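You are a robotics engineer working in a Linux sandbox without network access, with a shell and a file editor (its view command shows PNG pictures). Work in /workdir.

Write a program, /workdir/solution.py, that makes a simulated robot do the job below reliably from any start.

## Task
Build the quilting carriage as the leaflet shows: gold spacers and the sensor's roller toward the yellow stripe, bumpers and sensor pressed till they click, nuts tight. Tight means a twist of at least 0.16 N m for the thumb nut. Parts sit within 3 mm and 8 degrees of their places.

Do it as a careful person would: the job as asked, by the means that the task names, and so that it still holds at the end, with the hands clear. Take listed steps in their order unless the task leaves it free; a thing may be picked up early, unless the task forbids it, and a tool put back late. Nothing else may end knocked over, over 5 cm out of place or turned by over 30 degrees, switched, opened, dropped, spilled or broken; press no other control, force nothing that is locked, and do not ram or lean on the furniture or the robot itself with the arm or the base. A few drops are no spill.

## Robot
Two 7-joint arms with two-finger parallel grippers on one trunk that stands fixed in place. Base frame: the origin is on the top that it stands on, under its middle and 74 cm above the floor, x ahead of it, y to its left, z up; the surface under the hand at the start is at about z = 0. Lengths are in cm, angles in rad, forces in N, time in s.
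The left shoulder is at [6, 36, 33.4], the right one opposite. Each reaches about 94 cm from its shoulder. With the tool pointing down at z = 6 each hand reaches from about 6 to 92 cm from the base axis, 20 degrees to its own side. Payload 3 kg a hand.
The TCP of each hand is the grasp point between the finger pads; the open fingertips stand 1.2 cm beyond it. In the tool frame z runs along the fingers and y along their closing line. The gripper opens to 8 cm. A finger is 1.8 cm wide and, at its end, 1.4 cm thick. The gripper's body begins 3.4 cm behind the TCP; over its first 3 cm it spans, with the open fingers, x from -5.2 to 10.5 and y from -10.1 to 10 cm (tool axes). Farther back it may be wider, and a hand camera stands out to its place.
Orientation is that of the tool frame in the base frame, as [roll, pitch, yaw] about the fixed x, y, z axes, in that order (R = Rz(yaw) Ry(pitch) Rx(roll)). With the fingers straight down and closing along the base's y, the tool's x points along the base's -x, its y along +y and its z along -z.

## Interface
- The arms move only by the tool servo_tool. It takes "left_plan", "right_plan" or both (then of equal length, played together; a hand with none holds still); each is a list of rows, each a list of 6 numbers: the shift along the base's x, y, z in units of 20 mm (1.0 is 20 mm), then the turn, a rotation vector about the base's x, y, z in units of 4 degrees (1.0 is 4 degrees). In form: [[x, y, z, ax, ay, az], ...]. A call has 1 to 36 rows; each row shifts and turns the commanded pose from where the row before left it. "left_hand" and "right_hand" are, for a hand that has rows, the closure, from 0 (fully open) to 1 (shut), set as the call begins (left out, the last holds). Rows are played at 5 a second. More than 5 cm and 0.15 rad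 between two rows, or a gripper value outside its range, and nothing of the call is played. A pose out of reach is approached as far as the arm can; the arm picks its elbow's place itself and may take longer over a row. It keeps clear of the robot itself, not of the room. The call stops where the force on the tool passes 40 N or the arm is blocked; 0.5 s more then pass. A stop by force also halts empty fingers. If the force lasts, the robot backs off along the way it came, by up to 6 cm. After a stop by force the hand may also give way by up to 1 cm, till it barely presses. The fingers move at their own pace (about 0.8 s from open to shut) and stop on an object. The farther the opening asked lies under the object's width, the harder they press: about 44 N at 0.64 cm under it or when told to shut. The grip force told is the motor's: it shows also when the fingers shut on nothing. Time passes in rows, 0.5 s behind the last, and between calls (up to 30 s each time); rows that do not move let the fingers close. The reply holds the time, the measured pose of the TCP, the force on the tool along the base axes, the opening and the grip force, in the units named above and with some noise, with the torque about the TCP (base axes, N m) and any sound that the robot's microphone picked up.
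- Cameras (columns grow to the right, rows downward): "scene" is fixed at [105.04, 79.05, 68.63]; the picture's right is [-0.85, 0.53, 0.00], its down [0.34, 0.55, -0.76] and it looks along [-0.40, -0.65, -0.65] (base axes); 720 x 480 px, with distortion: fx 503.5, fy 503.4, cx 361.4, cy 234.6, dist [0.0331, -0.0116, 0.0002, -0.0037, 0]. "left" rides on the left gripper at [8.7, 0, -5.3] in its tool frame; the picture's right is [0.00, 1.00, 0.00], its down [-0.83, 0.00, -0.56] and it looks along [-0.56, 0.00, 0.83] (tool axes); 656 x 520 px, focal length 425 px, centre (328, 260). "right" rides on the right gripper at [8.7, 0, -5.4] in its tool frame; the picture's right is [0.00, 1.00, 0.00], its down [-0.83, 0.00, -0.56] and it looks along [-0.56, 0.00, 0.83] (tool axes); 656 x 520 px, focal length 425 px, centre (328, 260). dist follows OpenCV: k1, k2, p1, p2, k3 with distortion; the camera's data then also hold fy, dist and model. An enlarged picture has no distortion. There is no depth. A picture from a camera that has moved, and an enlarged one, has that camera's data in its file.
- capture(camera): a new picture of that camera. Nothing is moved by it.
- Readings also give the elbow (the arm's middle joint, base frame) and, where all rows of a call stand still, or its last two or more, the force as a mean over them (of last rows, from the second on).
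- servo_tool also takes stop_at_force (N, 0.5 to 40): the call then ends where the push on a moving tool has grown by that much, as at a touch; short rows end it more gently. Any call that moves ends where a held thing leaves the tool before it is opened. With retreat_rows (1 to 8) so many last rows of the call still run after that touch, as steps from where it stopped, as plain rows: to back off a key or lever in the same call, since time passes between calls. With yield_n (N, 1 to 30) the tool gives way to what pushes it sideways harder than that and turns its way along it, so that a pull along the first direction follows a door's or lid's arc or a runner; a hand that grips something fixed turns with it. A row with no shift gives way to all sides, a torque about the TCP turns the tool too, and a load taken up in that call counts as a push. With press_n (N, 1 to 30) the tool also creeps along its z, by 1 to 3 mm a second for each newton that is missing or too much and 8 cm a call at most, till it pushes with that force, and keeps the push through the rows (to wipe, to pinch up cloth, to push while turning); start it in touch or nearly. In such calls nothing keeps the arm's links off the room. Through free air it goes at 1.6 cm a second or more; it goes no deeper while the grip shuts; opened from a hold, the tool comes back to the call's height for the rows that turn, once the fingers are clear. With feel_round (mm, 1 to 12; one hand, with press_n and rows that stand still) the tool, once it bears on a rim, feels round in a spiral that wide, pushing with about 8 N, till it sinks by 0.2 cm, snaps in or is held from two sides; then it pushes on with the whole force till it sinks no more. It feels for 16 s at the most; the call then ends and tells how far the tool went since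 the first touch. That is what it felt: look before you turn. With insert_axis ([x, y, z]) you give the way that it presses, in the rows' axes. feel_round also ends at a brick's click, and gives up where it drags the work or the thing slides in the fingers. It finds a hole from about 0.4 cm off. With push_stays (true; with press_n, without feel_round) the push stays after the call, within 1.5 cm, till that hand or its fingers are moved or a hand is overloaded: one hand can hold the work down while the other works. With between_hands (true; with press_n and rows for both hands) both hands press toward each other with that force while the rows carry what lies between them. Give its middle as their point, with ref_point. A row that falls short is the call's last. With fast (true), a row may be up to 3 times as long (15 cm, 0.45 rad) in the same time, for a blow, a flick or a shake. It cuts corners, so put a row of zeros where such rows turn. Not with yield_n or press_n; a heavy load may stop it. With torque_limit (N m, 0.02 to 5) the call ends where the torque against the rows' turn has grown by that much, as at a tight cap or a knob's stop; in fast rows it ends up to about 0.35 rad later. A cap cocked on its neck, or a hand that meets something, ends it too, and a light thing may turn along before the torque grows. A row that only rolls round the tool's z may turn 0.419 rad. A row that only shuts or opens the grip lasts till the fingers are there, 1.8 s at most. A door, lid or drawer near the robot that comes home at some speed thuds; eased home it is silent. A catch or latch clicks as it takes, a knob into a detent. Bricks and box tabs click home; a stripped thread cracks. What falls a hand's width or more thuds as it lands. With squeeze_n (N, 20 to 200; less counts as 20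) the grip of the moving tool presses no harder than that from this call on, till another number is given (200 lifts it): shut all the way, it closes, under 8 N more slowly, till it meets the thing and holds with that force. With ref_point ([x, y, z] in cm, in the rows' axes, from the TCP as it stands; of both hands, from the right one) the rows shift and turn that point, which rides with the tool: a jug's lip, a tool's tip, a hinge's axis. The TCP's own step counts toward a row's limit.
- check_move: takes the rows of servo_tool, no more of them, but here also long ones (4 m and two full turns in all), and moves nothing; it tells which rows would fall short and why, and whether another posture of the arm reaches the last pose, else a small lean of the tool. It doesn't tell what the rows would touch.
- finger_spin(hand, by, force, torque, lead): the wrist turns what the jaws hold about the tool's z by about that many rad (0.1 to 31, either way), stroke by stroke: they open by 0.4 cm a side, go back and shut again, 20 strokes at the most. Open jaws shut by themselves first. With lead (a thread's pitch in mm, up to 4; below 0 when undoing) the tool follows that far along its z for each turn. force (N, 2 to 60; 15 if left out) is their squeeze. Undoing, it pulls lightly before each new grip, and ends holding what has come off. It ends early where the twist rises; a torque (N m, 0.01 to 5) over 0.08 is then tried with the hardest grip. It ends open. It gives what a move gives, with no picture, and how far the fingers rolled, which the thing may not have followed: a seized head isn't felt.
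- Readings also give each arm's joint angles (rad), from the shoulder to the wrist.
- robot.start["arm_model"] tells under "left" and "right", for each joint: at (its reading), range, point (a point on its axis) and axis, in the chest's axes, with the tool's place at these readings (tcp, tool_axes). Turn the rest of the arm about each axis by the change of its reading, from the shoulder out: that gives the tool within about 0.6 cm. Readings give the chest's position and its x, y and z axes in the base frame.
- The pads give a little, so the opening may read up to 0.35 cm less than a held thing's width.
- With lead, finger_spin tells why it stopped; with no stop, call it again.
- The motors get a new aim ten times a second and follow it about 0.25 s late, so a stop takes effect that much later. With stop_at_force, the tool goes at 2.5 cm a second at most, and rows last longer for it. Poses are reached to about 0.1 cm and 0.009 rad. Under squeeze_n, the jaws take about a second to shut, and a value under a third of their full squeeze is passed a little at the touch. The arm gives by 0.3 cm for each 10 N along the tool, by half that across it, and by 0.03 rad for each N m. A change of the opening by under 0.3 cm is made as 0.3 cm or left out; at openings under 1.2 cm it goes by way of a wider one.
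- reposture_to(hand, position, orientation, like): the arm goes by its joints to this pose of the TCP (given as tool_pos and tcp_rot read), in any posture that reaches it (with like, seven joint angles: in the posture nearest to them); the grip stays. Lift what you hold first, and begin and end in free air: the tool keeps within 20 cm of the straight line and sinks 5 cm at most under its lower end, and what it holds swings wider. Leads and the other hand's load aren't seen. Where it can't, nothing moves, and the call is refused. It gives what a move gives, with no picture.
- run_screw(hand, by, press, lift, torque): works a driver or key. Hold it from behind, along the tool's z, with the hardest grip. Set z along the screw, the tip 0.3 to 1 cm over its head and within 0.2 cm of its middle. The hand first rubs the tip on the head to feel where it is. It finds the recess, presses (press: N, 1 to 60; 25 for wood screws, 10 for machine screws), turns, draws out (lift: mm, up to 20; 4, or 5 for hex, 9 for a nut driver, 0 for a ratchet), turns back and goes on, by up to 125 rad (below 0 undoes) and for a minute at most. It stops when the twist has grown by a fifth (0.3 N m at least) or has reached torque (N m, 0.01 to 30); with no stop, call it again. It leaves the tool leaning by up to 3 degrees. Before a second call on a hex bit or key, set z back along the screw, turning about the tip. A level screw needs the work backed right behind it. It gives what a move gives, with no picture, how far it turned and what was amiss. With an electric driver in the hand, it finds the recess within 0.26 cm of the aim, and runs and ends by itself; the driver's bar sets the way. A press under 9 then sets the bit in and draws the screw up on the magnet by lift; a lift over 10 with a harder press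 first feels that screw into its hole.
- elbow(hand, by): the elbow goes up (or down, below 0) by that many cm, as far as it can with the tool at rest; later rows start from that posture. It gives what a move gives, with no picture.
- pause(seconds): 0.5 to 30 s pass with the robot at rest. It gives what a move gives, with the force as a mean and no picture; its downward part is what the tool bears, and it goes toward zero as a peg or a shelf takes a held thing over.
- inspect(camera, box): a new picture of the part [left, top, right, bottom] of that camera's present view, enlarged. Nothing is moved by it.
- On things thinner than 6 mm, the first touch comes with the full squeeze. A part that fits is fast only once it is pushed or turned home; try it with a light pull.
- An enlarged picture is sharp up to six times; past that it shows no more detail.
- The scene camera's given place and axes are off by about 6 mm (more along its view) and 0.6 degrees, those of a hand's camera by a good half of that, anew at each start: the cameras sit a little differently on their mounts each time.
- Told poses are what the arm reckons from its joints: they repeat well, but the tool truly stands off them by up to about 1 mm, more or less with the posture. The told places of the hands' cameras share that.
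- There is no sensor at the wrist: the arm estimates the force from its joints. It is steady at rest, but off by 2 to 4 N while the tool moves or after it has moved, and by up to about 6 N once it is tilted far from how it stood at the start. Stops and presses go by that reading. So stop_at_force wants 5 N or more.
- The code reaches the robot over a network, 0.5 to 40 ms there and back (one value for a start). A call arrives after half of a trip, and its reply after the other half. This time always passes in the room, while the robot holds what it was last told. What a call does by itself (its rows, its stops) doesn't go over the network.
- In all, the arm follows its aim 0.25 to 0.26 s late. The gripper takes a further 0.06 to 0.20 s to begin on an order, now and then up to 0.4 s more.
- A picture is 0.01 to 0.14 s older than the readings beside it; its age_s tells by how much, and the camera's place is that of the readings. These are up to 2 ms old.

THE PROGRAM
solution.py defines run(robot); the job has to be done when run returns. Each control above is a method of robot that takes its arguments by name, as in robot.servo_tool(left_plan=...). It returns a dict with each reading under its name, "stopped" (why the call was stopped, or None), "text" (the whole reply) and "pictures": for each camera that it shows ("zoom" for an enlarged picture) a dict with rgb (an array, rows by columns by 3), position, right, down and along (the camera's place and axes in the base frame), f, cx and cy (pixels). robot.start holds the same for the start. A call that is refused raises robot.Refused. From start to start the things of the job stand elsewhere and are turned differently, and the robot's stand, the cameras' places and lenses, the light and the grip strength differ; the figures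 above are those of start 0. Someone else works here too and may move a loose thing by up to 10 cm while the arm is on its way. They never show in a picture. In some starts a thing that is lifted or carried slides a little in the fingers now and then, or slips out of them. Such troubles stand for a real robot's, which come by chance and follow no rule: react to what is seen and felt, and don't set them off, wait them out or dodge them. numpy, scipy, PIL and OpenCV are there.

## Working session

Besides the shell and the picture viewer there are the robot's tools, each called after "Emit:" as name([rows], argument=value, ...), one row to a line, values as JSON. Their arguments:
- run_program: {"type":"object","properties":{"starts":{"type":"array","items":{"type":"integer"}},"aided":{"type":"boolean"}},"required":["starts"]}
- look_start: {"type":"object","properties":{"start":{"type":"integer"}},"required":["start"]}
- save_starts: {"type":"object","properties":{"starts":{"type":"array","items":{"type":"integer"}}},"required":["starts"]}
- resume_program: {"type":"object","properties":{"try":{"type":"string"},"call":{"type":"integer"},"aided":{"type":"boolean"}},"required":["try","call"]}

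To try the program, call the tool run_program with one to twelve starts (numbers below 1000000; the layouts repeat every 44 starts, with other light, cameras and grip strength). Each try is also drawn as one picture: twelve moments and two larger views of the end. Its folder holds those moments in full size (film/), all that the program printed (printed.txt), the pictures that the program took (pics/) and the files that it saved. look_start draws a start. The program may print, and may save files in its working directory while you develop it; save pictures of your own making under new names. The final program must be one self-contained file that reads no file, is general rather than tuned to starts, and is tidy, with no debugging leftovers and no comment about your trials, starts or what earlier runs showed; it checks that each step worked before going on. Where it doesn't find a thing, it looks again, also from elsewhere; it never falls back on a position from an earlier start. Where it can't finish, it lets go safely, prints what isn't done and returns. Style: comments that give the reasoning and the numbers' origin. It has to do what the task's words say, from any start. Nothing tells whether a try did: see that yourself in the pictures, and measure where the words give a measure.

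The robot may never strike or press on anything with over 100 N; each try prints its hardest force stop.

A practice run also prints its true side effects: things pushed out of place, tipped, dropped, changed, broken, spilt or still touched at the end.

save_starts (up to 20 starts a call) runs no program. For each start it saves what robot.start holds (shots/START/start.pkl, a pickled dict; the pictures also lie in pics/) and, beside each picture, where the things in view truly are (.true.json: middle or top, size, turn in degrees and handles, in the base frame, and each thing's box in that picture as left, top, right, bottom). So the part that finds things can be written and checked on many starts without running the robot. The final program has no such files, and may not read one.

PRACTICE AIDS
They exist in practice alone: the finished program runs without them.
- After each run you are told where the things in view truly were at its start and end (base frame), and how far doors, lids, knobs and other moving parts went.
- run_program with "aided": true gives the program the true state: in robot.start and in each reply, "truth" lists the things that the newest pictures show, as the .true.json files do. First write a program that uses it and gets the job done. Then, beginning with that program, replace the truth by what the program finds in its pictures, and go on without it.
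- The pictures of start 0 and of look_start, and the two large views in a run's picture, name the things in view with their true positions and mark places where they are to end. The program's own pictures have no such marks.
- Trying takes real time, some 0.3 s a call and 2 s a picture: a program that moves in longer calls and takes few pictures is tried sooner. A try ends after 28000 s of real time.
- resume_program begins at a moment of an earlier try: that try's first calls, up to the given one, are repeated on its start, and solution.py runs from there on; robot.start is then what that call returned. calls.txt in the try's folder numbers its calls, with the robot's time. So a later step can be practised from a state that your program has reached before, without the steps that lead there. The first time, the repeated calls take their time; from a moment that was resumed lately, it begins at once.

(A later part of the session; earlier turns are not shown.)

Emit:
run_program(starts=[267,268,269,270,271,273,275,276,284,297,298,299])

```text
start 267: the program ran to its end; ended at 1559 s after 796 calls; force stops 0; side effects: none; picture: runs/035_start267/film.png
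truly, at the start (base frame, cm): carriage plate middle [57.6, 15.5, 2.5], turned 94.0 degrees; hexagonal spacer middle [71.5, -14.4, 0.6], turned -147.0 degrees; steel washer middle [64.4, 34.5, 2.2], turned 90.0 degrees; grooved wheel middle [51.0, -21.0, 1.6], turned 90.0 degrees; hexagonal spacer middle [35.2, -18.3, 0.6], turned -44.0 degrees; grooved wheel middle [72.4, 3.1, 0.8], turned -43.0 degrees; steel washer middle [58.8, 34.5, 2.2], turned 90.0 degrees; round spacer middle [74.9, -3.8, 0.6], turned 87.0 degrees; steel washer middle [53.2, 34.5, 2.2], turned 90.0 degrees; grooved wheel middle [58.5, -4.8, 1.6], turned -139.0 degrees; round spacer middle [42.7, 23.1, 0.6], turned 96.0 degrees; grooved wheel middle [47.2, -13.0, 1.6], turned -162.0 degrees; steel washer middle [47.6, 34.5, 2.2], turned 90.0 degrees; thumb nut middle [43.4, 31.2, 1.1], turned 12.0 degrees; stitch sensor middle [50.9, 47.3, 2.2], turned 90.0 degrees; thumb nut middle [58.8, 40.3, 2.0], turned 90.0 degrees
truly, at the end (base frame, cm): carriage plate middle [56.9, 15.5, 2.5], turned 94.0 degrees; grooved wheel middle [52.0, 7.6, 3.0], turned 90.0 degrees; grooved wheel middle [61.8, 23.4, 3.0], turned -42.0 degrees; steel washer middle [50.8, 22.5, 4.0], turned 91.0 degrees; grooved wheel middle [63.0, 8.5, 3.0], turned -139.0 degrees; grooved wheel middle [50.8, 22.5, 3.0], turned -161.0 degrees; steel washer middle [52.0, 7.6, 4.0], turned 90.0 degrees; thumb nut middle [63.0, 8.4, 5.0], turned -19.0 degrees; stitch sensor middle [58.0, 15.6, 2.0], turned 94.0 degrees; thumb nut middle [61.8, 23.4, 5.0], turned 105.0 degrees; thumb nut middle [50.8, 22.5, 5.0], turned 153.0 degrees; rubber bumper middle [56.0, 27.1, 1.6], turned 104.0 degrees; thumb nut middle [52.0,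 7.6, 5.0], turned -76.0 degrees; rubber bumper middle [57.8, 3.9, 1.6], turned 90.0 degrees; nut rack board middle [56.1, 41.5, 1.2], turned 90.0 degrees; yellow t-shirt middle [17.8, 72.2, -0.1], its own corners (two of the hem, then the upper outer ends) [[41.0, 55.9, 0.2], [41.0, 89.2, 0.2], [6.6, 90.4, -8.7], [6.4, 47.3, 0.3]], the middle of its top edge [-2.4, 72.5, 0.2], 100% lying open
fitted: sensor at (0, 0) on the plate
trouble: a bumper has been moved
fitted: bumper at (0, -11.6) on the plate
fitted: bumper at (0, 11.6) on the plate
fitted: gold spacer at (5.5, 7.5) on the plate
fitted: gold spacer at (5.5, -7.5) on the plate
fitted: round spacer at (-5.5, 7.5) on the plate
fitted: round spacer at (-5.5, -7.5) on the plate
fitted: wheel at (5.5, 7.5) on the plate
fitted: wheel at (5.5, -7.5) on the plate
fitted: wheel at (-5.5, 7.5) on the plate
fitted: wheel at (-5.5, -7.5) on the plate
fitted: washer at (5.5, 7.5) on the plate
fitted: washer at (5.5, -7.5) on the plate
fitted: washer at (-5.5, 7.5) on the plate
fitted: washer at (-5.5, -7.5) on the plate
fitted: thumb nut at (5.5, 7.5) on the plate
fitted: thumb nut at (5.5, -7.5) on the plate
fitted: thumb nut at (-5.5, 7.5) on the plate
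fitted: thumb nut at (-5.5, -7.5) on the plate
the carriage is built

start 268: the program ran to its end; ended at 1661 s after 879 calls; force stops 0; side effects: none; picture: runs/035_start268/film.png
truly, at the start (base frame, cm): carriage plate middle [57.1, 13.1, 2.5], turned 88.0 degrees; hexagonal spacer middle [43.2, 8.6, 0.6], turned -114.0 degrees; steel washer middle [64.4, 34.5, 2.2], turned 90.0 degrees; grooved wheel middle [50.4, -20.0, 1.6], turned 87.0 degrees; hexagonal spacer middle [59.5, -32.1, 0.6], turned -67.0 degrees; grooved wheel middle [57.5, -20.7, 1.6], turned -89.0 degrees; steel washer middle [58.8, 34.5, 2.2], turned 90.0 degrees; round spacer middle [56.3, -27.3, 0.6], turned 7.0 degrees; steel washer middle [53.2, 34.5, 2.2], turned 90.0 degrees; grooved wheel middle [42.5, -21.1, 1.3], turned -110.0 degrees; round spacer middle [72.7, -3.5, 0.6], turned 105.0 degrees; grooved wheel middle [71.7, 10.5, 0.8], turned -39.0 degrees; steel washer middle [47.6, 34.5, 2.2], turned 90.0 degrees; thumb nut middle [42.6, 52.1, 0.8], turned 153.0 degrees; stitch sensor middle [50.9, 47.3, 2.2], turned 90.0 degrees; thumb nut middle [58.8, 40.3, 2.0], turned 90.0 degrees
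truly, at the end (base frame, cm): carriage plate middle [56.4, 13.3, 2.5], turned 88.0 degrees; steel washer middle [62.1, 20.6, 4.0], turned 90.0 degrees; grooved wheel middle [51.1, 21.0, 3.0], turned 87.0 degrees; grooved wheel middle [61.6, 5.7, 3.0], turned -90.0 degrees; steel washer middle [61.6, 5.6, 4.0], turned 90.0 degrees; steel washer middle [51.1, 21.0, 4.0], turned 90.0 degrees; grooved wheel middle [50.7, 6.0, 3.0], turned -108.0 degrees; grooved wheel middle [62.1, 20.6, 3.0], turned -39.0 degrees; steel washer middle [50.7, 6.0, 4.0], turned 90.0 degrees; thumb nut middle [51.1, 21.0, 5.0], turned -145.0 degrees; stitch sensor middle [57.5, 13.3, 2.0], turned 88.0 degrees; thumb nut middle [62.1, 20.7, 5.0], turned 135.0 degrees; thumb nut middle [61.6, 5.7, 5.0], turned -150.0 degrees; rubber bumper middle [56.0, 1.7, 1.6], turned 121.0 degrees; thumb nut middle [50.6, 6.0, 5.0], turned -31.0 degrees; rubber bumper middle [56.7, 24.9, 1.6], turned 106.0 degrees
fitted: sensor at (0, 0) on the plate
trouble: a bumper's stem missed the holder's hole
fitted: bumper at (0, -11.6) on the plate
fitted: bumper at (0, 11.6) on the plate
trouble: a gold spacer has been moved
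fitted: gold spacer at (5.5, 7.5) on the plate
fitted: gold spacer at (5.5, -7.5) on the plate
fitted: round spacer at (-5.5, 7.5) on the plate
trouble: a round spacer has been moved
fitted: round spacer at (-5.5, -7.5) on the plate
fitted: wheel at (5.5, 7.5) on the plate
fitted: wheel at (5.5, -7.5) on the plate
fitted: wheel at (-5.5, 7.5) on the plate
fitted: wheel at (-5.5, -7.5) on the plate
fitted: washer at (5.5, 7.5) on the plate
fitted: washer at (5.5, -7.5) on the plate
fitted: washer at (-5.5, 7.5) on the plate
fitted: washer at (-5.5, -7.5) on the plate
fitted: thumb nut at (5.5, 7.5) on the plate
fitted: thumb nut at (5.5, -7.5) on the plate
fitted: thumb nut at (-5.5, 7.5) on the plate
fitted: thumb nut at (-5.5, -7.5) on the plate
the carriage is built

start 269: the program ran to its end; ended at 1471 s after 757 calls; force stops 0; side effects: none; picture: runs/035_start269/film.png
truly, at the start (base frame, cm): carriage plate middle [56.1, 15.7, 2.5], turned 87.0 degrees; hexagonal spacer middle [72.4, 7.8, 0.6], turned 176.0 degrees; steel washer middle [64.4, 34.5, 2.2], turned 90.0 degrees; grooved wheel middle [51.2, -21.6, 1.6], turned 88.0 degrees; hexagonal spacer middle [41.9, 8.0, 0.6], turned -130.0 degrees; grooved wheel middle [46.0, -7.8, 1.6], turned 8.0 degrees; steel washer middle [58.8, 34.5, 2.2], turned 90.0 degrees; round spacer middle [39.9, -11.6, 0.6], turned -132.0 degrees; steel washer middle [53.2, 34.5, 2.2], turned 90.0 degrees; grooved wheel middle [65.7, -23.0, 1.6], turned -78.0 degrees; round spacer middle [42.1, 17.3, 0.6], turned -99.0 degrees; grooved wheel middle [69.1, -8.2, 1.4], turned 2.0 degrees; steel washer middle [47.6, 34.5, 2.2], turned 90.0 degrees; thumb nut middle [66.7, 43.2, 2.0], turned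 124.0 degrees; stitch sensor middle [50.9, 47.3, 2.2], turned 90.0 degrees; thumb nut middle [58.8, 40.3, 2.0], turned 90.0 degrees
truly, at the end (base frame, cm): carriage plate middle [55.3, 15.7, 2.5], turned 87.0 degrees; steel washer middle [61.2, 22.9, 4.0], turned 83.0 degrees; grooved wheel middle [50.2, 23.5, 3.0], turned 88.0 degrees; grooved wheel middle [60.4, 8.0, 3.0], turned 7.0 degrees; steel washer middle [60.4, 8.0, 4.0], turned 90.0 degrees; steel washer middle [50.3, 23.5, 4.0], turned 88.0 degrees; grooved wheel middle [49.4, 8.6, 3.0], turned -79.0 degrees; grooved wheel middle [61.2, 23.0, 3.0], turned 17.0 degrees; steel washer middle [49.4, 8.5, 4.0], turned 86.0 degrees; thumb nut middle [61.2, 22.9, 5.0], turned 123.0 degrees; stitch sensor middle [56.4, 15.7, 2.0], turned 87.0 degrees; thumb nut middle [49.4, 8.5, 5.0], turned 176.0 degrees; thumb nut middle [50.2, 23.5, 5.0], turned -135.0 degrees; rubber bumper middle [55.9, 27.3, 1.6], turned 70.0 degrees; thumb nut middle [60.4, 7.9, 5.0], turned -28.0 degrees; rubber bumper middle [54.6, 4.1, 1.6], turned 106.0 degrees
fitted: sensor at (0, 0) on the plate
trouble: a part slipped out of the fingers
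fitted: bumper at (0, -11.6) on the plate
fitted: bumper at (0, 11.6) on the plate
fitted: gold spacer at (5.5, 7.5) on the plate
fitted: gold spacer at (5.5, -7.5) on the plate
fitted: round spacer at (-5.5, 7.5) on the plate
fitted: round spacer at (-5.5, -7.5) on the plate
fitted: wheel at (5.5, 7.5) on the plate
fitted: wheel at (5.5, -7.5) on the plate
fitted: wheel at (-5.5, 7.5) on the plate
fitted: wheel at (-5.5, -7.5) on the plate
fitted: washer at (5.5, 7.5) on the plate
fitted: washer at (5.5, -7.5) on the plate
fitted: washer at (-5.5, 7.5) on the plate
fitted: washer at (-5.5, -7.5) on the plate
fitted: thumb nut at (5.5, 7.5) on the plate
fitted: thumb nut at (5.5, -7.5) on the plate
fitted: thumb nut at (-5.5, 7.5) on the plate
fitted: thumb nut at (-5.5, -7.5) on the plate
the carriage is built

start 270: the program ran to its end; ended at 1471 s after 736 calls; force stops 0; side effects: none; picture: runs/035_start270/film.png
truly, at the start (base frame, cm): carriage plate middle [56.7, 12.4, 2.5], turned 92.0 degrees; hexagonal spacer middle [41.8, 10.0, 0.6], turned 105.0 degrees; steel washer middle [64.4, 34.5, 2.2], turned 90.0 degrees; grooved wheel middle [50.1, -21.0, 1.6], turned 92.0 degrees; hexagonal spacer middle [73.8, 19.1, 0.6], turned -119.0 degrees; grooved wheel middle [70.8, 3.9, 0.8], turned -125.0 degrees; steel washer middle [58.8, 34.5, 2.2], turned 90.0 degrees; round spacer middle [71.9, -6.1, 0.6], turned -177.0 degrees; steel washer middle [53.2, 34.5, 2.2], turned 90.0 degrees; grooved wheel middle [67.7, -15.8, 1.3], turned -83.0 degrees; round spacer middle [72.2, 13.3, 0.6], turned 71.0 degrees; grooved wheel middle [65.5, -25.0, 1.3], turned -58.0 degrees; steel washer middle [47.6, 34.5, 2.2], turned 90.0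 degrees; thumb nut middle [69.0, 35.4, 0.8], turned 108.0 degrees; stitch sensor middle [50.9, 47.3, 2.2], turned 90.0 degrees; thumb nut middle [58.8, 40.3, 2.0], turned 90.0 degrees
truly, at the end (base frame, cm): carriage plate middle [56.0, 12.6, 2.5], turned 92.0 degrees; steel washer middle [61.2, 20.3, 4.0], turned 84.0 degrees; grooved wheel middle [50.2, 19.9, 3.0], turned 92.0 degrees; grooved wheel middle [61.2, 20.3, 3.0], turned -124.0 degrees; steel washer middle [61.7, 5.3, 4.0], turned 92.0 degrees; steel washer middle [50.7, 4.9, 4.0], turned 90.0 degrees; grooved wheel middle [61.7, 5.3, 3.0], turned -88.0 degrees; grooved wheel middle [50.7, 4.9, 3.0], turned -62.0 degrees; steel washer middle [50.2, 19.8, 4.0], turned 92.0 degrees; thumb nut middle [61.2, 20.3, 5.0], turned 108.0 degrees; stitch sensor middle [57.1, 12.6, 2.0], turned 92.0 degrees; thumb nut middle [61.8, 5.3, 5.0], turned 121.0 degrees; thumb nut middle [50.2, 19.8, 5.0], turned -149.0 degrees; rubber bumper middle [55.5, 24.2, 1.6], turned 93.0 degrees; thumb nut middle [50.8, 4.9, 5.0], turned -74.0 degrees; rubber bumper middle [56.4, 1.0, 1.6], turned 90.0 degrees
fitted: sensor at (0, 0) on the plate
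fitted: bumper at (0, -11.6) on the plate
fitted: bumper at (0, 11.6) on the plate
fitted: gold spacer at (5.5, 7.5) on the plate
fitted: gold spacer at (5.5, -7.5) on the plate
fitted: round spacer at (-5.5, 7.5) on the plate
fitted: round spacer at (-5.5, -7.5) on the plate
fitted: wheel at (5.5, 7.5) on the plate
fitted: wheel at (5.5, -7.5) on the plate
fitted: wheel at (-5.5, 7.5) on the plate
fitted: wheel at (-5.5, -7.5) on the plate
fitted: washer at (5.5, 7.5) on the plate
fitted: washer at (5.5, -7.5) on the plate
fitted: washer at (-5.5, 7.5) on the plate
fitted: washer at (-5.5, -7.5) on the plate
fitted: thumb nut at (5.5, 7.5) on the plate
fitted: thumb nut at (5.5, -7.5) on the plate
fitted: thumb nut at (-5.5, 7.5) on the plate
fitted: thumb nut at (-5.5, -7.5) on the plate
the carriage is built

start 271: the program ran to its end; ended at 1470 s after 717 calls; force stops 0; side effects: none; picture: runs/035_start271/film.png
truly, at the start (base frame, cm): carriage plate middle [56.0, 14.0, 2.5], turned 90.0 degrees; hexagonal spacer middle [42.2, 5.0, 0.6], turned 154.0 degrees; steel washer middle [64.4, 34.5, 2.2], turned 90.0 degrees; grooved wheel middle [51.0, -21.0, 1.6], turned 90.0 degrees; hexagonal spacer middle [71.3, 13.5, 0.6], turned 57.0 degrees; grooved wheel middle [32.3, -10.5, 0.8], turned 154.0 degrees; steel washer middle [58.8, 34.5, 2.2], turned 90.0 degrees; round spacer middle [41.8, 16.9, 0.6], turned -50.0 degrees; steel washer middle [53.2, 34.5, 2.2], turned 90.0 degrees; grooved wheel middle [71.8, -3.5, 0.8], turned 148.0 degrees; round spacer middle [40.0, 10.0, 0.6], turned 134.0 degrees; grooved wheel middle [67.8, -12.6, 1.6], turned 133.0 degrees; steel washer middle [47.6, 34.5, 2.2], turned 90.0 degrees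; thumb nut middle [42.1, 33.8, 0.8], turned 137.0 degrees; stitch sensor middle [50.9, 47.3, 2.2], turned 90.0 degrees; thumb nut middle [58.8, 40.3, 2.0], turned 90.0 degrees
truly, at the end (base frame, cm): carriage plate middle [55.3, 14.1, 2.5], turned 90.0 degrees; steel washer middle [60.8, 6.7, 4.0], turned 96.0 degrees; grooved wheel middle [49.8, 21.6, 3.0], turned 90.0 degrees; grooved wheel middle [49.8, 6.6, 3.0], turned 154.0 degrees; grooved wheel middle [60.8, 21.6, 3.0], turned 148.0 degrees; grooved wheel middle [60.8, 6.6, 3.0], turned 135.0 degrees; steel washer middle [49.8, 6.7, 4.0], turned 94.0 degrees; thumb nut middle [60.7, 6.6, 5.0], turned -58.0 degrees; stitch sensor middle [56.4, 14.1, 2.0], turned 90.0 degrees; thumb nut middle [60.8, 21.6, 5.0], turned 76.0 degrees; thumb nut middle [49.8, 21.6, 5.0], turned -150.0 degrees; rubber bumper middle [55.3, 25.7, 1.6], turned 118.0 degrees; thumb nut middle [49.7, 6.6, 5.0], turned 1.0 degrees; rubber bumper middle [55.2, 2.5, 1.6], turned 136.0 degrees; nut rack board middle [56.0, 41.4, 1.2], turned 90.0 degrees; yellow t-shirt middle [17.8, 72.2, -0.1], its own corners (two of the hem, then the upper outer ends) [[41.0, 55.9, 0.2], [41.0, 89.2, 0.2], [6.6, 90.4, -8.7], [6.4, 47.3, 0.3]], the middle of its top edge [-2.4, 72.5, 0.2], 100% lying open
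fitted: sensor at (0, 0) on the plate
fitted: bumper at (0, -11.6) on the plate
fitted: bumper at (0, 11.6) on the plate
fitted: gold spacer at (5.5, 7.5) on the plate
fitted: gold spacer at (5.5, -7.5) on the plate
fitted: round spacer at (-5.5, 7.5) on the plate
fitted: round spacer at (-5.5, -7.5) on the plate
fitted: wheel at (5.5, 7.5) on the plate
fitted: wheel at (5.5, -7.5) on the plate
trouble: the right arm fell short: stopped in row 24 (right hand): the arm was blocked (forearm on something outside); the commanded pose is now the measured one
fitted: wheel at (-5.5, 7.5) on the plate
trouble: the right arm fell short: stopped in row 26 (right hand): the arm was blocked (forearm on something outside); the commanded pose is now the measured one
fitted: wheel at (-5.5, -7.5) on the plate
fitted: washer at (5.5, 7.5) on the plate
fitted: washer at (5.5, -7.5) on the plate
fitted: washer at (-5.5, 7.5) on the plate
fitted: washer at (-5.5, -7.5) on the plate
fitted: thumb nut at (5.5, 7.5) on the plate
fitted: thumb nut at (5.5, -7.5) on the plate
fitted: thumb nut at (-5.5, 7.5) on the plate
fitted: thumb nut at (-5.5, -7.5) on the plate
the carriage is built

start 273: the program ran to its end; ended at 1523 s after 781 calls; force stops 0; side effects: none; picture: runs/035_start273/film.png
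truly, at the start (base frame, cm): carriage plate middle [57.5, 12.1, 2.5], turned 91.0 degrees; hexagonal spacer middle [74.7, 14.2, 0.6], turned -128.0 degrees; steel washer middle [64.4, 34.5, 2.2], turned 90.0 degrees; grooved wheel middle [51.0, -21.0, 1.6], turned 90.0 degrees; hexagonal spacer middle [56.3, -8.1, 1.4], turned 69.0 degrees; grooved wheel middle [73.2, -13.1, 0.8], turned -15.0 degrees; steel washer middle [58.8, 34.5, 2.2], turned 90.0 degrees; round spacer middle [33.4, -16.5, 0.6], turned -36.0 degrees; steel washer middle [53.2, 34.5, 2.2], turned 90.0 degrees; grooved wheel middle [43.3, -17.8, 1.3], turned -48.0 degrees; round spacer middle [67.1, -23.7, 1.4], turned -96.0 degrees; grooved wheel middle [53.2, -28.9, 0.8], turned -110.0 degrees; steel washer middle [47.6, 34.5, 2.2], turned 90.0 degrees; thumb nut middle [44.8, 47.0, 2.0], turned -56.0 degrees; stitch sensor middle [50.9, 47.3, 2.2], turned 90.0 degrees; thumb nut middle [58.8, 40.3, 2.0], turned 90.0 degrees
truly, at the end (base frame, cm): carriage plate middle [56.8, 12.2, 2.5], turned 90.0 degrees; grooved wheel middle [62.3, 4.7, 3.0], turned 90.0 degrees; grooved wheel middle [62.3, 19.8, 3.0], turned 0.0 degrees; steel washer middle [62.3, 4.7, 4.0], turned 90.0 degrees; grooved wheel middle [51.3, 19.7, 3.0], turned -51.0 degrees; grooved wheel middle [51.3, 4.7, 3.0], turned -119.0 degrees; steel washer middle [51.3, 4.7, 4.0], turned 97.0 degrees; thumb nut middle [51.3, 19.7, 5.0], turned 47.0 degrees; stitch sensor middle [57.9, 12.2, 2.0], turned 90.0 degrees; thumb nut middle [62.3, 19.7, 5.0], turned 90.0 degrees; thumb nut middle [62.3, 4.7, 5.0], turned -166.0 degrees; rubber bumper middle [56.8, 23.8, 1.6], turned 90.0 degrees; thumb nut middle [51.3, 4.7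, 5.0], turned -92.0 degrees; rubber bumper middle [56.8, 0.6, 1.6], turned -165.0 degrees; nut rack board middle [56.0, 41.5, 1.2], turned 90.0 degrees; yellow t-shirt middle [17.9, 72.2, -0.1], its own corners (two of the hem, then the upper outer ends) [[41.0, 55.8, 0.2], [41.0, 89.2, 0.2], [6.6, 90.4, -8.7], [6.4, 47.3, 0.3]], the middle of its top edge [-2.4, 72.5, 0.2], 100% lying open
fitted: sensor at (0, 0) on the plate
fitted: bumper at (0, -11.6) on the plate
fitted: bumper at (0, 11.6) on the plate
fitted: gold spacer at (5.5, 7.5) on the plate
fitted: gold spacer at (5.5, -7.5) on the plate
fitted: round spacer at (-5.5, 7.5) on the plate
fitted: round spacer at (-5.5, -7.5) on the plate
fitted: wheel at (5.5, 7.5) on the plate
fitted: wheel at (5.5, -7.5) on the plate
fitted: wheel at (-5.5, 7.5) on the plate
trouble: a part slipped out of the fingers
fitted: wheel at (-5.5, -7.5) on the plate
fitted: washer at (5.5, 7.5) on the plate
fitted: washer at (5.5, -7.5) on the plate
fitted: washer at (-5.5, 7.5) on the plate
fitted: washer at (-5.5, -7.5) on the plate
fitted: thumb nut at (5.5, 7.5) on the plate
fitted: thumb nut at (5.5, -7.5) on the plate
fitted: thumb nut at (-5.5, 7.5) on the plate
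fitted: thumb nut at (-5.5, -7.5) on the plate
the carriage is built

start 275: the program ran to its end; ended at 1485 s after 713 calls; force stops 0; side effects: none; picture: runs/035_start275/film.png
truly, at the start (base frame, cm): carriage plate middle [56.0, 14.0, 2.5], turned 90.0 degrees; hexagonal spacer middle [70.5, -25.9, 0.6], turned 25.0 degrees; steel washer middle [64.4, 34.5, 2.2], turned 90.0 degrees; grooved wheel middle [51.0, -21.0, 1.6], turned 90.0 degrees; hexagonal spacer middle [42.2, 20.8, 0.6], turned 116.0 degrees; grooved wheel middle [56.9, -30.5, 0.8], turned 26.0 degrees; steel washer middle [58.8, 34.5, 2.2], turned 90.0 degrees; round spacer middle [59.5, -14.0, 1.4], turned -107.0 degrees; steel washer middle [53.2, 34.5, 2.2], turned 90.0 degrees; grooved wheel middle [71.8, 5.7, 0.8], turned 107.0 degrees; round spacer middle [32.1, -12.2, 0.6], turned -173.0 degrees; grooved wheel middle [46.0, -8.7, 1.6], turned -33.0 degrees; steel washer middle [47.6, 34.5, 2.2], turned 90.0 degrees; thumb nut middle [66.7, 45.0, 2.0], turned -164.0 degrees; stitch sensor middle [50.9, 47.3, 2.2], turned 90.0 degrees; thumb nut middle [58.8, 40.3, 2.0], turned 90.0 degrees
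truly, at the end (base frame, cm): carriage plate middle [55.3, 14.0, 2.5], turned 89.0 degrees; steel washer middle [60.9, 21.5, 4.0], turned 75.0 degrees; grooved wheel middle [49.9, 21.6, 3.0], turned 90.0 degrees; grooved wheel middle [49.7, 6.6, 3.0], turned 26.0 degrees; steel washer middle [60.7, 6.5, 4.0], turned 99.0 degrees; steel washer middle [49.8, 21.6, 4.0], turned 82.0 degrees; grooved wheel middle [60.9, 21.5, 3.0], turned 108.0 degrees; grooved wheel middle [60.7, 6.5, 3.0], turned -33.0 degrees; steel washer middle [49.7, 6.6, 4.0], turned 86.0 degrees; thumb nut middle [49.9, 21.6, 5.0], turned -57.0 degrees; stitch sensor middle [56.4, 14.0, 2.0], turned 89.0 degrees; thumb nut middle [60.9, 21.5, 5.0], turned 75.0 degrees; thumb nut middle [60.7, 6.5, 5.0], turned -151.0 degrees; rubber bumper middle [55.4, 25.6, 1.6], turned 60.0 degrees; thumb nut middle [49.7, 6.6, 5.0], turned -171.0 degrees; rubber bumper middle [55.2, 2.4, 1.6], turned 16.0 degrees
fitted: sensor at (0, 0) on the plate
fitted: bumper at (0, -11.6) on the plate
fitted: bumper at (0, 11.6) on the plate
fitted: gold spacer at (5.5, 7.5) on the plate
fitted: gold spacer at (5.5, -7.5) on the plate
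fitted: round spacer at (-5.5, 7.5) on the plate
fitted: round spacer at (-5.5, -7.5) on the plate
fitted: wheel at (5.5, 7.5) on the plate
fitted: wheel at (5.5, -7.5) on the plate
fitted: wheel at (-5.5, 7.5) on the plate
fitted: wheel at (-5.5, -7.5) on the plate
fitted: washer at (5.5, 7.5) on the plate
fitted: washer at (5.5, -7.5) on the plate
fitted: washer at (-5.5, 7.5) on the plate
fitted: washer at (-5.5, -7.5) on the plate
fitted: thumb nut at (5.5, 7.5) on the plate
fitted: thumb nut at (5.5, -7.5) on the plate
fitted: thumb nut at (-5.5, 7.5) on the plate
fitted: thumb nut at (-5.5, -7.5) on the plate
the carriage is built

start 276: the program ran to its end; ended at 1625 s after 856 calls; force stops 0; side effects: none; picture: runs/035_start276/film.png
truly, at the start (base frame, cm): carriage plate middle [57.0, 13.0, 2.5], turned 87.0 degrees; hexagonal spacer middle [66.6, -17.7, 1.4], turned -60.0 degrees; steel washer middle [64.4, 34.5, 2.2], turned 90.0 degrees; grooved wheel middle [51.0, -21.0, 1.6], turned 90.0 degrees; hexagonal spacer middle [71.9, 8.5, 0.6], turned 83.0 degrees; grooved wheel middle [62.8, -5.1, 1.6], turned 64.0 degrees; steel washer middle [58.8, 34.5, 2.2], turned 90.0 degrees; round spacer middle [72.6, -12.3, 0.6], turned -134.0 degrees; steel washer middle [53.2, 34.5, 2.2], turned 90.0 degrees; grooved wheel middle [61.3, -29.4, 0.8], turned 144.0 degrees; round spacer middle [33.9, -24.7, 0.6], turned 159.0 degrees; grooved wheel middle [42.6, -17.1, 1.2], turned 179.0 degrees; steel washer middle [47.6, 34.5, 2.2], turned 90.0 degrees; thumb nut middle [47.0, 53.2, 0.8], turned -145.0 degrees; stitch sensor middle [50.9, 47.3, 2.2], turned 90.0 degrees; thumb nut middle [58.8, 40.3, 2.0], turned 90.0 degrees
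truly, at the end (base frame, cm): carriage plate middle [56.2, 13.2, 2.5], turned 88.0 degrees; steel washer middle [62.0, 20.5, 4.0], turned 68.0 degrees; grooved wheel middle [61.4, 5.5, 3.0], turned 90.0 degrees; grooved wheel middle [62.0, 20.5, 3.0], turned 63.0 degrees; steel washer middle [61.4, 5.5, 4.0], turned 90.0 degrees; steel washer middle [51.1, 20.9, 4.0], turned 89.0 degrees; grooved wheel middle [50.4, 5.9, 3.0], turned 144.0 degrees; grooved wheel middle [51.0, 20.9, 3.0], turned -166.0 degrees; steel washer middle [50.4, 6.0, 4.0], turned 99.0 degrees; thumb nut middle [51.0, 20.9, 5.0], turned -55.0 degrees; stitch sensor middle [57.3, 13.2, 2.0], turned 88.0 degrees; thumb nut middle [62.0, 20.5, 5.0], turned -105.0 degrees; thumb nut middle [61.4, 5.5, 5.0], turned -148.0 degrees; rubber bumper middle [55.8, 1.6, 1.6], turned 15.0 degrees; thumb nut middle [50.4, 5.9, 5.0], turned -59.0 degrees; rubber bumper middle [56.7, 24.8, 1.6], turned 120.0 degrees
fitted: sensor at (0, 0) on the plate
trouble: a bumper has been moved
fitted: bumper at (0, -11.6) on the plate
trouble: a bumper's stem missed the holder's hole
fitted: bumper at (0, 11.6) on the plate
fitted: gold spacer at (5.5, 7.5) on the plate
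fitted: gold spacer at (5.5, -7.5) on the plate
fitted: round spacer at (-5.5, 7.5) on the plate
trouble: a round spacer has been moved
fitted: round spacer at (-5.5, -7.5) on the plate
fitted: wheel at (5.5, 7.5) on the plate
fitted: wheel at (5.5, -7.5) on the plate
fitted: wheel at (-5.5, 7.5) on the plate
fitted: wheel at (-5.5, -7.5) on the plate
fitted: washer at (5.5, 7.5) on the plate
fitted: washer at (5.5, -7.5) on the plate
fitted: washer at (-5.5, 7.5) on the plate
fitted: washer at (-5.5, -7.5) on the plate
fitted: thumb nut at (5.5, 7.5) on the plate
fitted: thumb nut at (5.5, -7.5) on the plate
fitted: thumb nut at (-5.5, 7.5) on the plate
fitted: thumb nut at (-5.5, -7.5) on the plate
the carriage is built

start 284: the program ran to its end; ended at 1548 s after 736 calls; force stops 0; side effects: none; picture: runs/035_start284/film.png
truly, at the start (base frame, cm): carriage plate middle [56.0, 14.0, 2.5], turned 90.0 degrees; hexagonal spacer middle [42.0, 2.9, 0.6], turned 111.0 degrees; steel washer middle [64.4, 34.5, 2.2], turned 90.0 degrees; grooved wheel middle [51.0, -21.0, 1.6], turned 90.0 degrees; hexagonal spacer middle [43.9, -19.2, 1.1], turned 0.0 degrees; grooved wheel middle [53.4, -3.6, 1.6], turned -100.0 degrees; steel washer middle [58.8, 34.5, 2.2], turned 90.0 degrees; round spacer middle [41.5, 21.5, 0.6], turned 100.0 degrees; steel washer middle [53.2, 34.5, 2.2], turned 90.0 degrees; grooved wheel middle [72.8, -10.7, 0.8], turned 6.0 degrees; round spacer middle [51.4, -28.7, 0.6], turned -169.0 degrees; grooved wheel middle [72.5, 16.6, 0.8], turned -151.0 degrees; steel washer middle [47.6, 34.5, 2.2], turned 90.0 degrees; thumb nut middle [69.5, 30.1, 0.8], turned -13.0 degrees; stitch sensor middle [50.9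, 47.3, 2.2], turned 90.0 degrees; thumb nut middle [58.8, 40.3, 2.0], turned 90.0 degrees
truly, at the end (base frame, cm): carriage plate middle [55.6, 14.4, 2.5], turned 88.0 degrees; steel washer middle [60.8, 6.7, 4.0], turned 90.0 degrees; grooved wheel middle [49.8, 7.1, 3.0], turned 86.0 degrees; grooved wheel middle [60.8, 6.7, 3.0], turned -99.0 degrees; steel washer middle [61.3, 21.7, 4.0], turned 64.0 degrees; grooved wheel middle [50.4, 22.1, 3.0], turned 4.0 degrees; grooved wheel middle [61.3, 21.7, 3.0], turned -156.0 degrees; steel washer middle [49.8, 7.1, 4.0], turned 86.0 degrees; thumb nut middle [49.8, 7.1, 5.0], turned -29.0 degrees; stitch sensor middle [56.7, 14.3, 2.0], turned 87.0 degrees; thumb nut middle [50.4, 22.1, 5.0], turned -149.0 degrees; thumb nut middle [61.4, 21.6, 5.0], turned 133.0 degrees; rubber bumper middle [55.1, 2.8, 1.6], turned 88.0 degrees; thumb nut middle [60.8, 6.7, 5.0], turned -16.0 degrees; rubber bumper middle [56.0, 26.0, 1.6], turned 58.0 degrees; nut rack board middle [56.0, 41.5, 1.2], turned 90.0 degrees
fitted: sensor at (0, 0) on the plate
fitted: bumper at (0, -11.6) on the plate
fitted: bumper at (0, 11.6) on the plate
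fitted: gold spacer at (5.5, 7.5) on the plate
fitted: gold spacer at (5.5, -7.5) on the plate
fitted: round spacer at (-5.5, 7.5) on the plate
fitted: round spacer at (-5.5, -7.5) on the plate
fitted: wheel at (5.5, 7.5) on the plate
fitted: wheel at (5.5, -7.5) on the plate
fitted: wheel at (-5.5, 7.5) on the plate
fitted: wheel at (-5.5, -7.5) on the plate
fitted: washer at (5.5, 7.5) on the plate
fitted: washer at (5.5, -7.5) on the plate
fitted: washer at (-5.5, 7.5) on the plate
fitted: washer at (-5.5, -7.5) on the plate
fitted: thumb nut at (5.5, 7.5) on the plate
trouble: a thumb nut did not go onto its stud
fitted: thumb nut at (5.5, -7.5) on the plate
fitted: thumb nut at (-5.5, 7.5) on the plate
fitted: thumb nut at (-5.5, -7.5) on the plate
the carriage is built

start 297: the program ran to its end; ended at 1441 s after 726 calls; force stops 0; side effects: none; picture: runs/035_start297/film.png
truly, at the start (base frame, cm): carriage plate middle [57.9, 16.5, 2.5], turned 88.0 degrees; hexagonal spacer middle [49.1, -6.5, 1.4], turned -58.0 degrees; steel washer middle [64.4, 34.5, 2.2], turned 90.0 degrees; grooved wheel middle [51.0, -21.0, 1.6], turned 90.0 degrees; hexagonal spacer middle [41.0, 12.6, 0.6], turned 127.0 degrees; grooved wheel middle [42.8, -30.7, 0.8], turned 145.0 degrees; steel washer middle [58.8, 34.5, 2.2], turned 90.0 degrees; round spacer middle [51.5, 0.1, 0.6], turned -37.0 degrees; steel washer middle [53.2, 34.5, 2.2], turned 90.0 degrees; grooved wheel middle [73.0, -4.2, 0.8], turned 113.0 degrees; round spacer middle [50.9, -31.0, 0.6], turned -43.0 degrees; grooved wheel middle [37.9, -19.8, 0.8], turned -70.0 degrees; steel washer middle [47.6, 34.5, 2.2], turned 90.0 degrees; thumb nut middle [42.7, 43.0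, 0.8], turned 99.0 degrees; stitch sensor middle [50.9, 47.3, 2.2], turned 90.0 degrees; thumb nut middle [58.8, 40.3, 2.0], turned 90.0 degrees
truly, at the end (base frame, cm): carriage plate middle [57.3, 16.7, 2.5], turned 88.0 degrees; steel washer middle [63.0, 24.0, 4.0], turned 89.0 degrees; grooved wheel middle [62.5, 9.0, 3.0], turned 88.0 degrees; grooved wheel middle [51.5, 9.4, 3.0], turned 145.0 degrees; steel washer middle [62.5, 9.1, 4.0], turned 91.0 degrees; steel washer middle [52.1, 24.3, 4.0], turned 89.0 degrees; grooved wheel middle [63.0, 24.0, 3.0], turned 113.0 degrees; grooved wheel middle [52.0, 24.4, 3.0], turned -70.0 degrees; steel washer middle [51.5, 9.4, 4.0], turned 91.0 degrees; thumb nut middle [52.0, 24.4, 5.0], turned 113.0 degrees; stitch sensor middle [58.4, 16.7, 2.0], turned 88.0 degrees; thumb nut middle [63.0, 24.0, 5.0], turned 75.0 degrees; thumb nut middle [62.5, 9.0, 5.0], turned -151.0 degrees; rubber bumper middle [56.9, 5.1, 1.6], turned 163.0 degrees; thumb nut middle [51.5, 9.4, 5.0], turned -108.0 degrees; rubber bumper middle [57.7, 28.3, 1.6], turned 89.0 degrees
fitted: sensor at (0, 0) on the plate
fitted: bumper at (0, -11.6) on the plate
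fitted: bumper at (0, 11.6) on the plate
fitted: gold spacer at (5.5, 7.5) on the plate
fitted: gold spacer at (5.5, -7.5) on the plate
fitted: round spacer at (-5.5, 7.5) on the plate
fitted: round spacer at (-5.5, -7.5) on the plate
fitted: wheel at (5.5, 7.5) on the plate
trouble: a wheel has been moved
fitted: wheel at (5.5, -7.5) on the plate
fitted: wheel at (-5.5, 7.5) on the plate
fitted: wheel at (-5.5, -7.5) on the plate
fitted: washer at (5.5, 7.5) on the plate
fitted: washer at (5.5, -7.5) on the plate
fitted: washer at (-5.5, 7.5) on the plate
fitted: washer at (-5.5, -7.5) on the plate
fitted: thumb nut at (5.5, 7.5) on the plate
fitted: thumb nut at (5.5, -7.5) on the plate
fitted: thumb nut at (-5.5, 7.5) on the plate
fitted: thumb nut at (-5.5, -7.5) on the plate
the carriage is built

start 298: the program ran to its end; ended at 1434 s after 710 calls; force stops 0; side effects: none; picture: runs/035_start298/film.png
truly, at the start (base frame, cm): carriage plate middle [56.7, 15.3, 2.5], turned 89.0 degrees; hexagonal spacer middle [70.1, -0.7, 0.6], turned -104.0 degrees; steel washer middle [64.4, 34.5, 2.2], turned 90.0 degrees; grooved wheel middle [51.0, -21.0, 1.6], turned 90.0 degrees; hexagonal spacer middle [73.6, -18.6, 0.6], turned 166.0 degrees; grooved wheel middle [43.3, -16.4, 1.3], turned -167.0 degrees; steel washer middle [58.8, 34.5, 2.2], turned 90.0 degrees; round spacer middle [73.6, 12.3, 0.6], turned -60.0 degrees; steel washer middle [53.2, 34.5, 2.2], turned 90.0 degrees; grooved wheel middle [36.8, -26.5, 0.8], turned 5.0 degrees; round spacer middle [59.7, -21.0, 1.4], turned 69.0 degrees; grooved wheel middle [52.9, -3.6, 1.6], turned -87.0 degrees; steel washer middle [47.6, 34.5, 2.2], turned 90.0 degrees; thumb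 nut middle [47.2, 40.9, 2.0], turned 11.0 degrees; stitch sensor middle [50.9, 47.3, 2.2], turned 90.0 degrees; thumb nut middle [58.8, 40.3, 2.0], turned 90.0 degrees
truly, at the end (base frame, cm): carriage plate middle [56.1, 15.4, 2.5], turned 89.0 degrees; steel washer middle [61.8, 22.8, 4.0], turned 111.0 degrees; grooved wheel middle [50.8, 23.1, 3.0], turned 88.0 degrees; grooved wheel middle [61.4, 7.9, 3.0], turned -157.0 degrees; steel washer middle [61.4, 7.9, 4.0], turned 89.0 degrees; steel washer middle [50.8, 23.1, 4.0], turned 88.0 degrees; grooved wheel middle [50.4, 8.1, 3.0], turned 4.0 degrees; grooved wheel middle [61.8, 22.8, 3.0], turned -87.0 degrees; steel washer middle [50.4, 8.1, 4.0], turned 90.0 degrees; thumb nut middle [61.8, 22.8, 5.0], turned 69.0 degrees; stitch sensor middle [57.2, 15.4, 2.0], turned 88.0 degrees; thumb nut middle [61.4, 7.8, 5.0], turned -119.0 degrees; thumb nut middle [50.8, 23.1, 5.0], turned -149.0 degrees; rubber bumper middle [55.8, 3.9, 1.6], turned 118.0 degrees; thumb nut middle [50.4, 8.1, 5.0], turned -111.0 degrees; rubber bumper middle [56.4, 27.0, 1.6], turned -165.0 degrees
fitted: sensor at (0, 0) on the plate
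fitted: bumper at (0, -11.6) on the plate
fitted: bumper at (0, 11.6) on the plate
fitted: gold spacer at (5.5, 7.5) on the plate
fitted: gold spacer at (5.5, -7.5) on the plate
fitted: round spacer at (-5.5, 7.5) on the plate
fitted: round spacer at (-5.5, -7.5) on the plate
fitted: wheel at (5.5, 7.5) on the plate
fitted: wheel at (5.5, -7.5) on the plate
fitted: wheel at (-5.5, 7.5) on the plate
fitted: wheel at (-5.5, -7.5) on the plate
fitted: washer at (5.5, 7.5) on the plate
fitted: washer at (5.5, -7.5) on the plate
fitted: washer at (-5.5, 7.5) on the plate
fitted: washer at (-5.5, -7.5) on the plate
fitted: thumb nut at (5.5, 7.5) on the plate
fitted: thumb nut at (5.5, -7.5) on the plate
fitted: thumb nut at (-5.5, 7.5) on the plate
fitted: thumb nut at (-5.5, -7.5) on the plate
the carriage is built

start 299: the program ran to its end; ended at 1381 s after 664 calls; force stops 0; side effects: none; picture: runs/035_start299/film.png
truly, at the start (base frame, cm): carriage plate middle [56.8, 15.6, 2.5], turned 97.0 degrees; hexagonal spacer middle [48.4, -6.1, 1.4], turned 105.0 degrees; steel washer middle [64.4, 34.5, 2.2], turned 90.0 degrees; grooved wheel middle [52.3, -20.0, 1.6], turned 91.0 degrees; hexagonal spacer middle [58.8, -20.9, 1.4], turned -153.0 degrees; grooved wheel middle [37.8, -20.8, 0.8], turned -157.0 degrees; steel washer middle [58.8, 34.5, 2.2], turned 90.0 degrees; round spacer middle [71.7, 16.7, 0.6], turned -19.0 degrees; steel washer middle [53.2, 34.5, 2.2], turned 90.0 degrees; grooved wheel middle [63.2, -32.5, 0.8], turned -50.0 degrees; round spacer middle [52.9, -30.4, 0.6], turned -111.0 degrees; grooved wheel middle [61.3, -6.0, 1.6], turned -168.0 degrees; steel washer middle [47.6, 34.5, 2.2], turned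 90.0 degrees; thumb nut middle [52.2, 54.6, 0.8], turned 135.0 degrees; stitch sensor middle [50.9, 47.3, 2.2], turned 90.0 degrees; thumb nut middle [58.8, 40.3, 2.0], turned 90.0 degrees
truly, at the end (base frame, cm): carriage plate middle [55.9, 15.6, 2.5], turned 97.0 degrees; steel washer middle [62.3, 8.9, 4.0], turned 81.0 degrees; grooved wheel middle [62.3, 8.9, 3.0], turned 90.0 degrees; grooved wheel middle [49.6, 22.4, 3.0], turned -157.0 degrees; steel washer middle [60.5, 23.7, 4.0], turned 102.0 degrees; steel washer middle [49.6, 22.4, 4.0], turned 90.0 degrees; grooved wheel middle [51.4, 7.5, 3.0], turned -50.0 degrees; grooved wheel middle [60.4, 23.8, 3.0], turned -168.0 degrees; steel washer middle [51.4, 7.5, 4.0], turned 95.0 degrees; thumb nut middle [51.4, 7.5, 5.0], turned -151.0 degrees; stitch sensor middle [57.0, 15.8, 2.0], turned 97.0 degrees; thumb nut middle [60.5, 23.8, 5.0], turned 90.0 degrees; thumb nut middle [49.5, 22.4, 5.0], turned -150.0 degrees; rubber bumper middle [54.5, 27.2, 1.6], turned 105.0 degrees; thumb nut middle [62.3, 8.9, 5.0], turned -144.0 degrees; rubber bumper middle [57.4, 4.1, 1.6], turned 104.0 degrees
fitted: sensor at (0, 0) on the plate
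fitted: bumper at (0, -11.6) on the plate
fitted: bumper at (0, 11.6) on the plate
fitted: gold spacer at (5.5, 7.5) on the plate
fitted: gold spacer at (5.5, -7.5) on the plate
fitted: round spacer at (-5.5, 7.5) on the plate
fitted: round spacer at (-5.5, -7.5) on the plate
fitted: wheel at (5.5, 7.5) on the plate
fitted: wheel at (5.5, -7.5) on the plate
fitted: wheel at (-5.5, 7.5) on the plate
fitted: wheel at (-5.5, -7.5) on the plate
fitted: washer at (5.5, 7.5) on the plate
fitted: washer at (5.5, -7.5) on the plate
fitted: washer at (-5.5, 7.5) on the plate
fitted: washer at (-5.5, -7.5) on the plate
fitted: thumb nut at (5.5, 7.5) on the plate
fitted: thumb nut at (5.5, -7.5) on the plate
fitted: thumb nut at (-5.5, 7.5) on the plate
fitted: thumb nut at (-5.5, -7.5) on the plate
the carriage is built
```

```bash
cd /workdir && ls runs/035_start271 | head; grep -n -i "block" runs/035_start271/calls.txt | cut -c1-400; wc -l runs/035_start271/calls.txt; sed -n 1,5p runs/035_start271/calls.txt | cut -c1-300; grep -l "blocked" runs/*/printed.txt runs/*/log.txt 2>/dev/null
```

```text
calls.txt
film
film.png
pics
printed.txt
solution.py
717 runs/035_start271/calls.txt
1 0.5 s check_move
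2 2.0 s servo_tool
3 2.0 s check_move
4 4.1 s servo_tool
5 4.1 s capture
runs/024_start51/printed.txt
runs/035_start271/printed.txt
runs/015_start25/log.txt
runs/024_start51/log.txt
```

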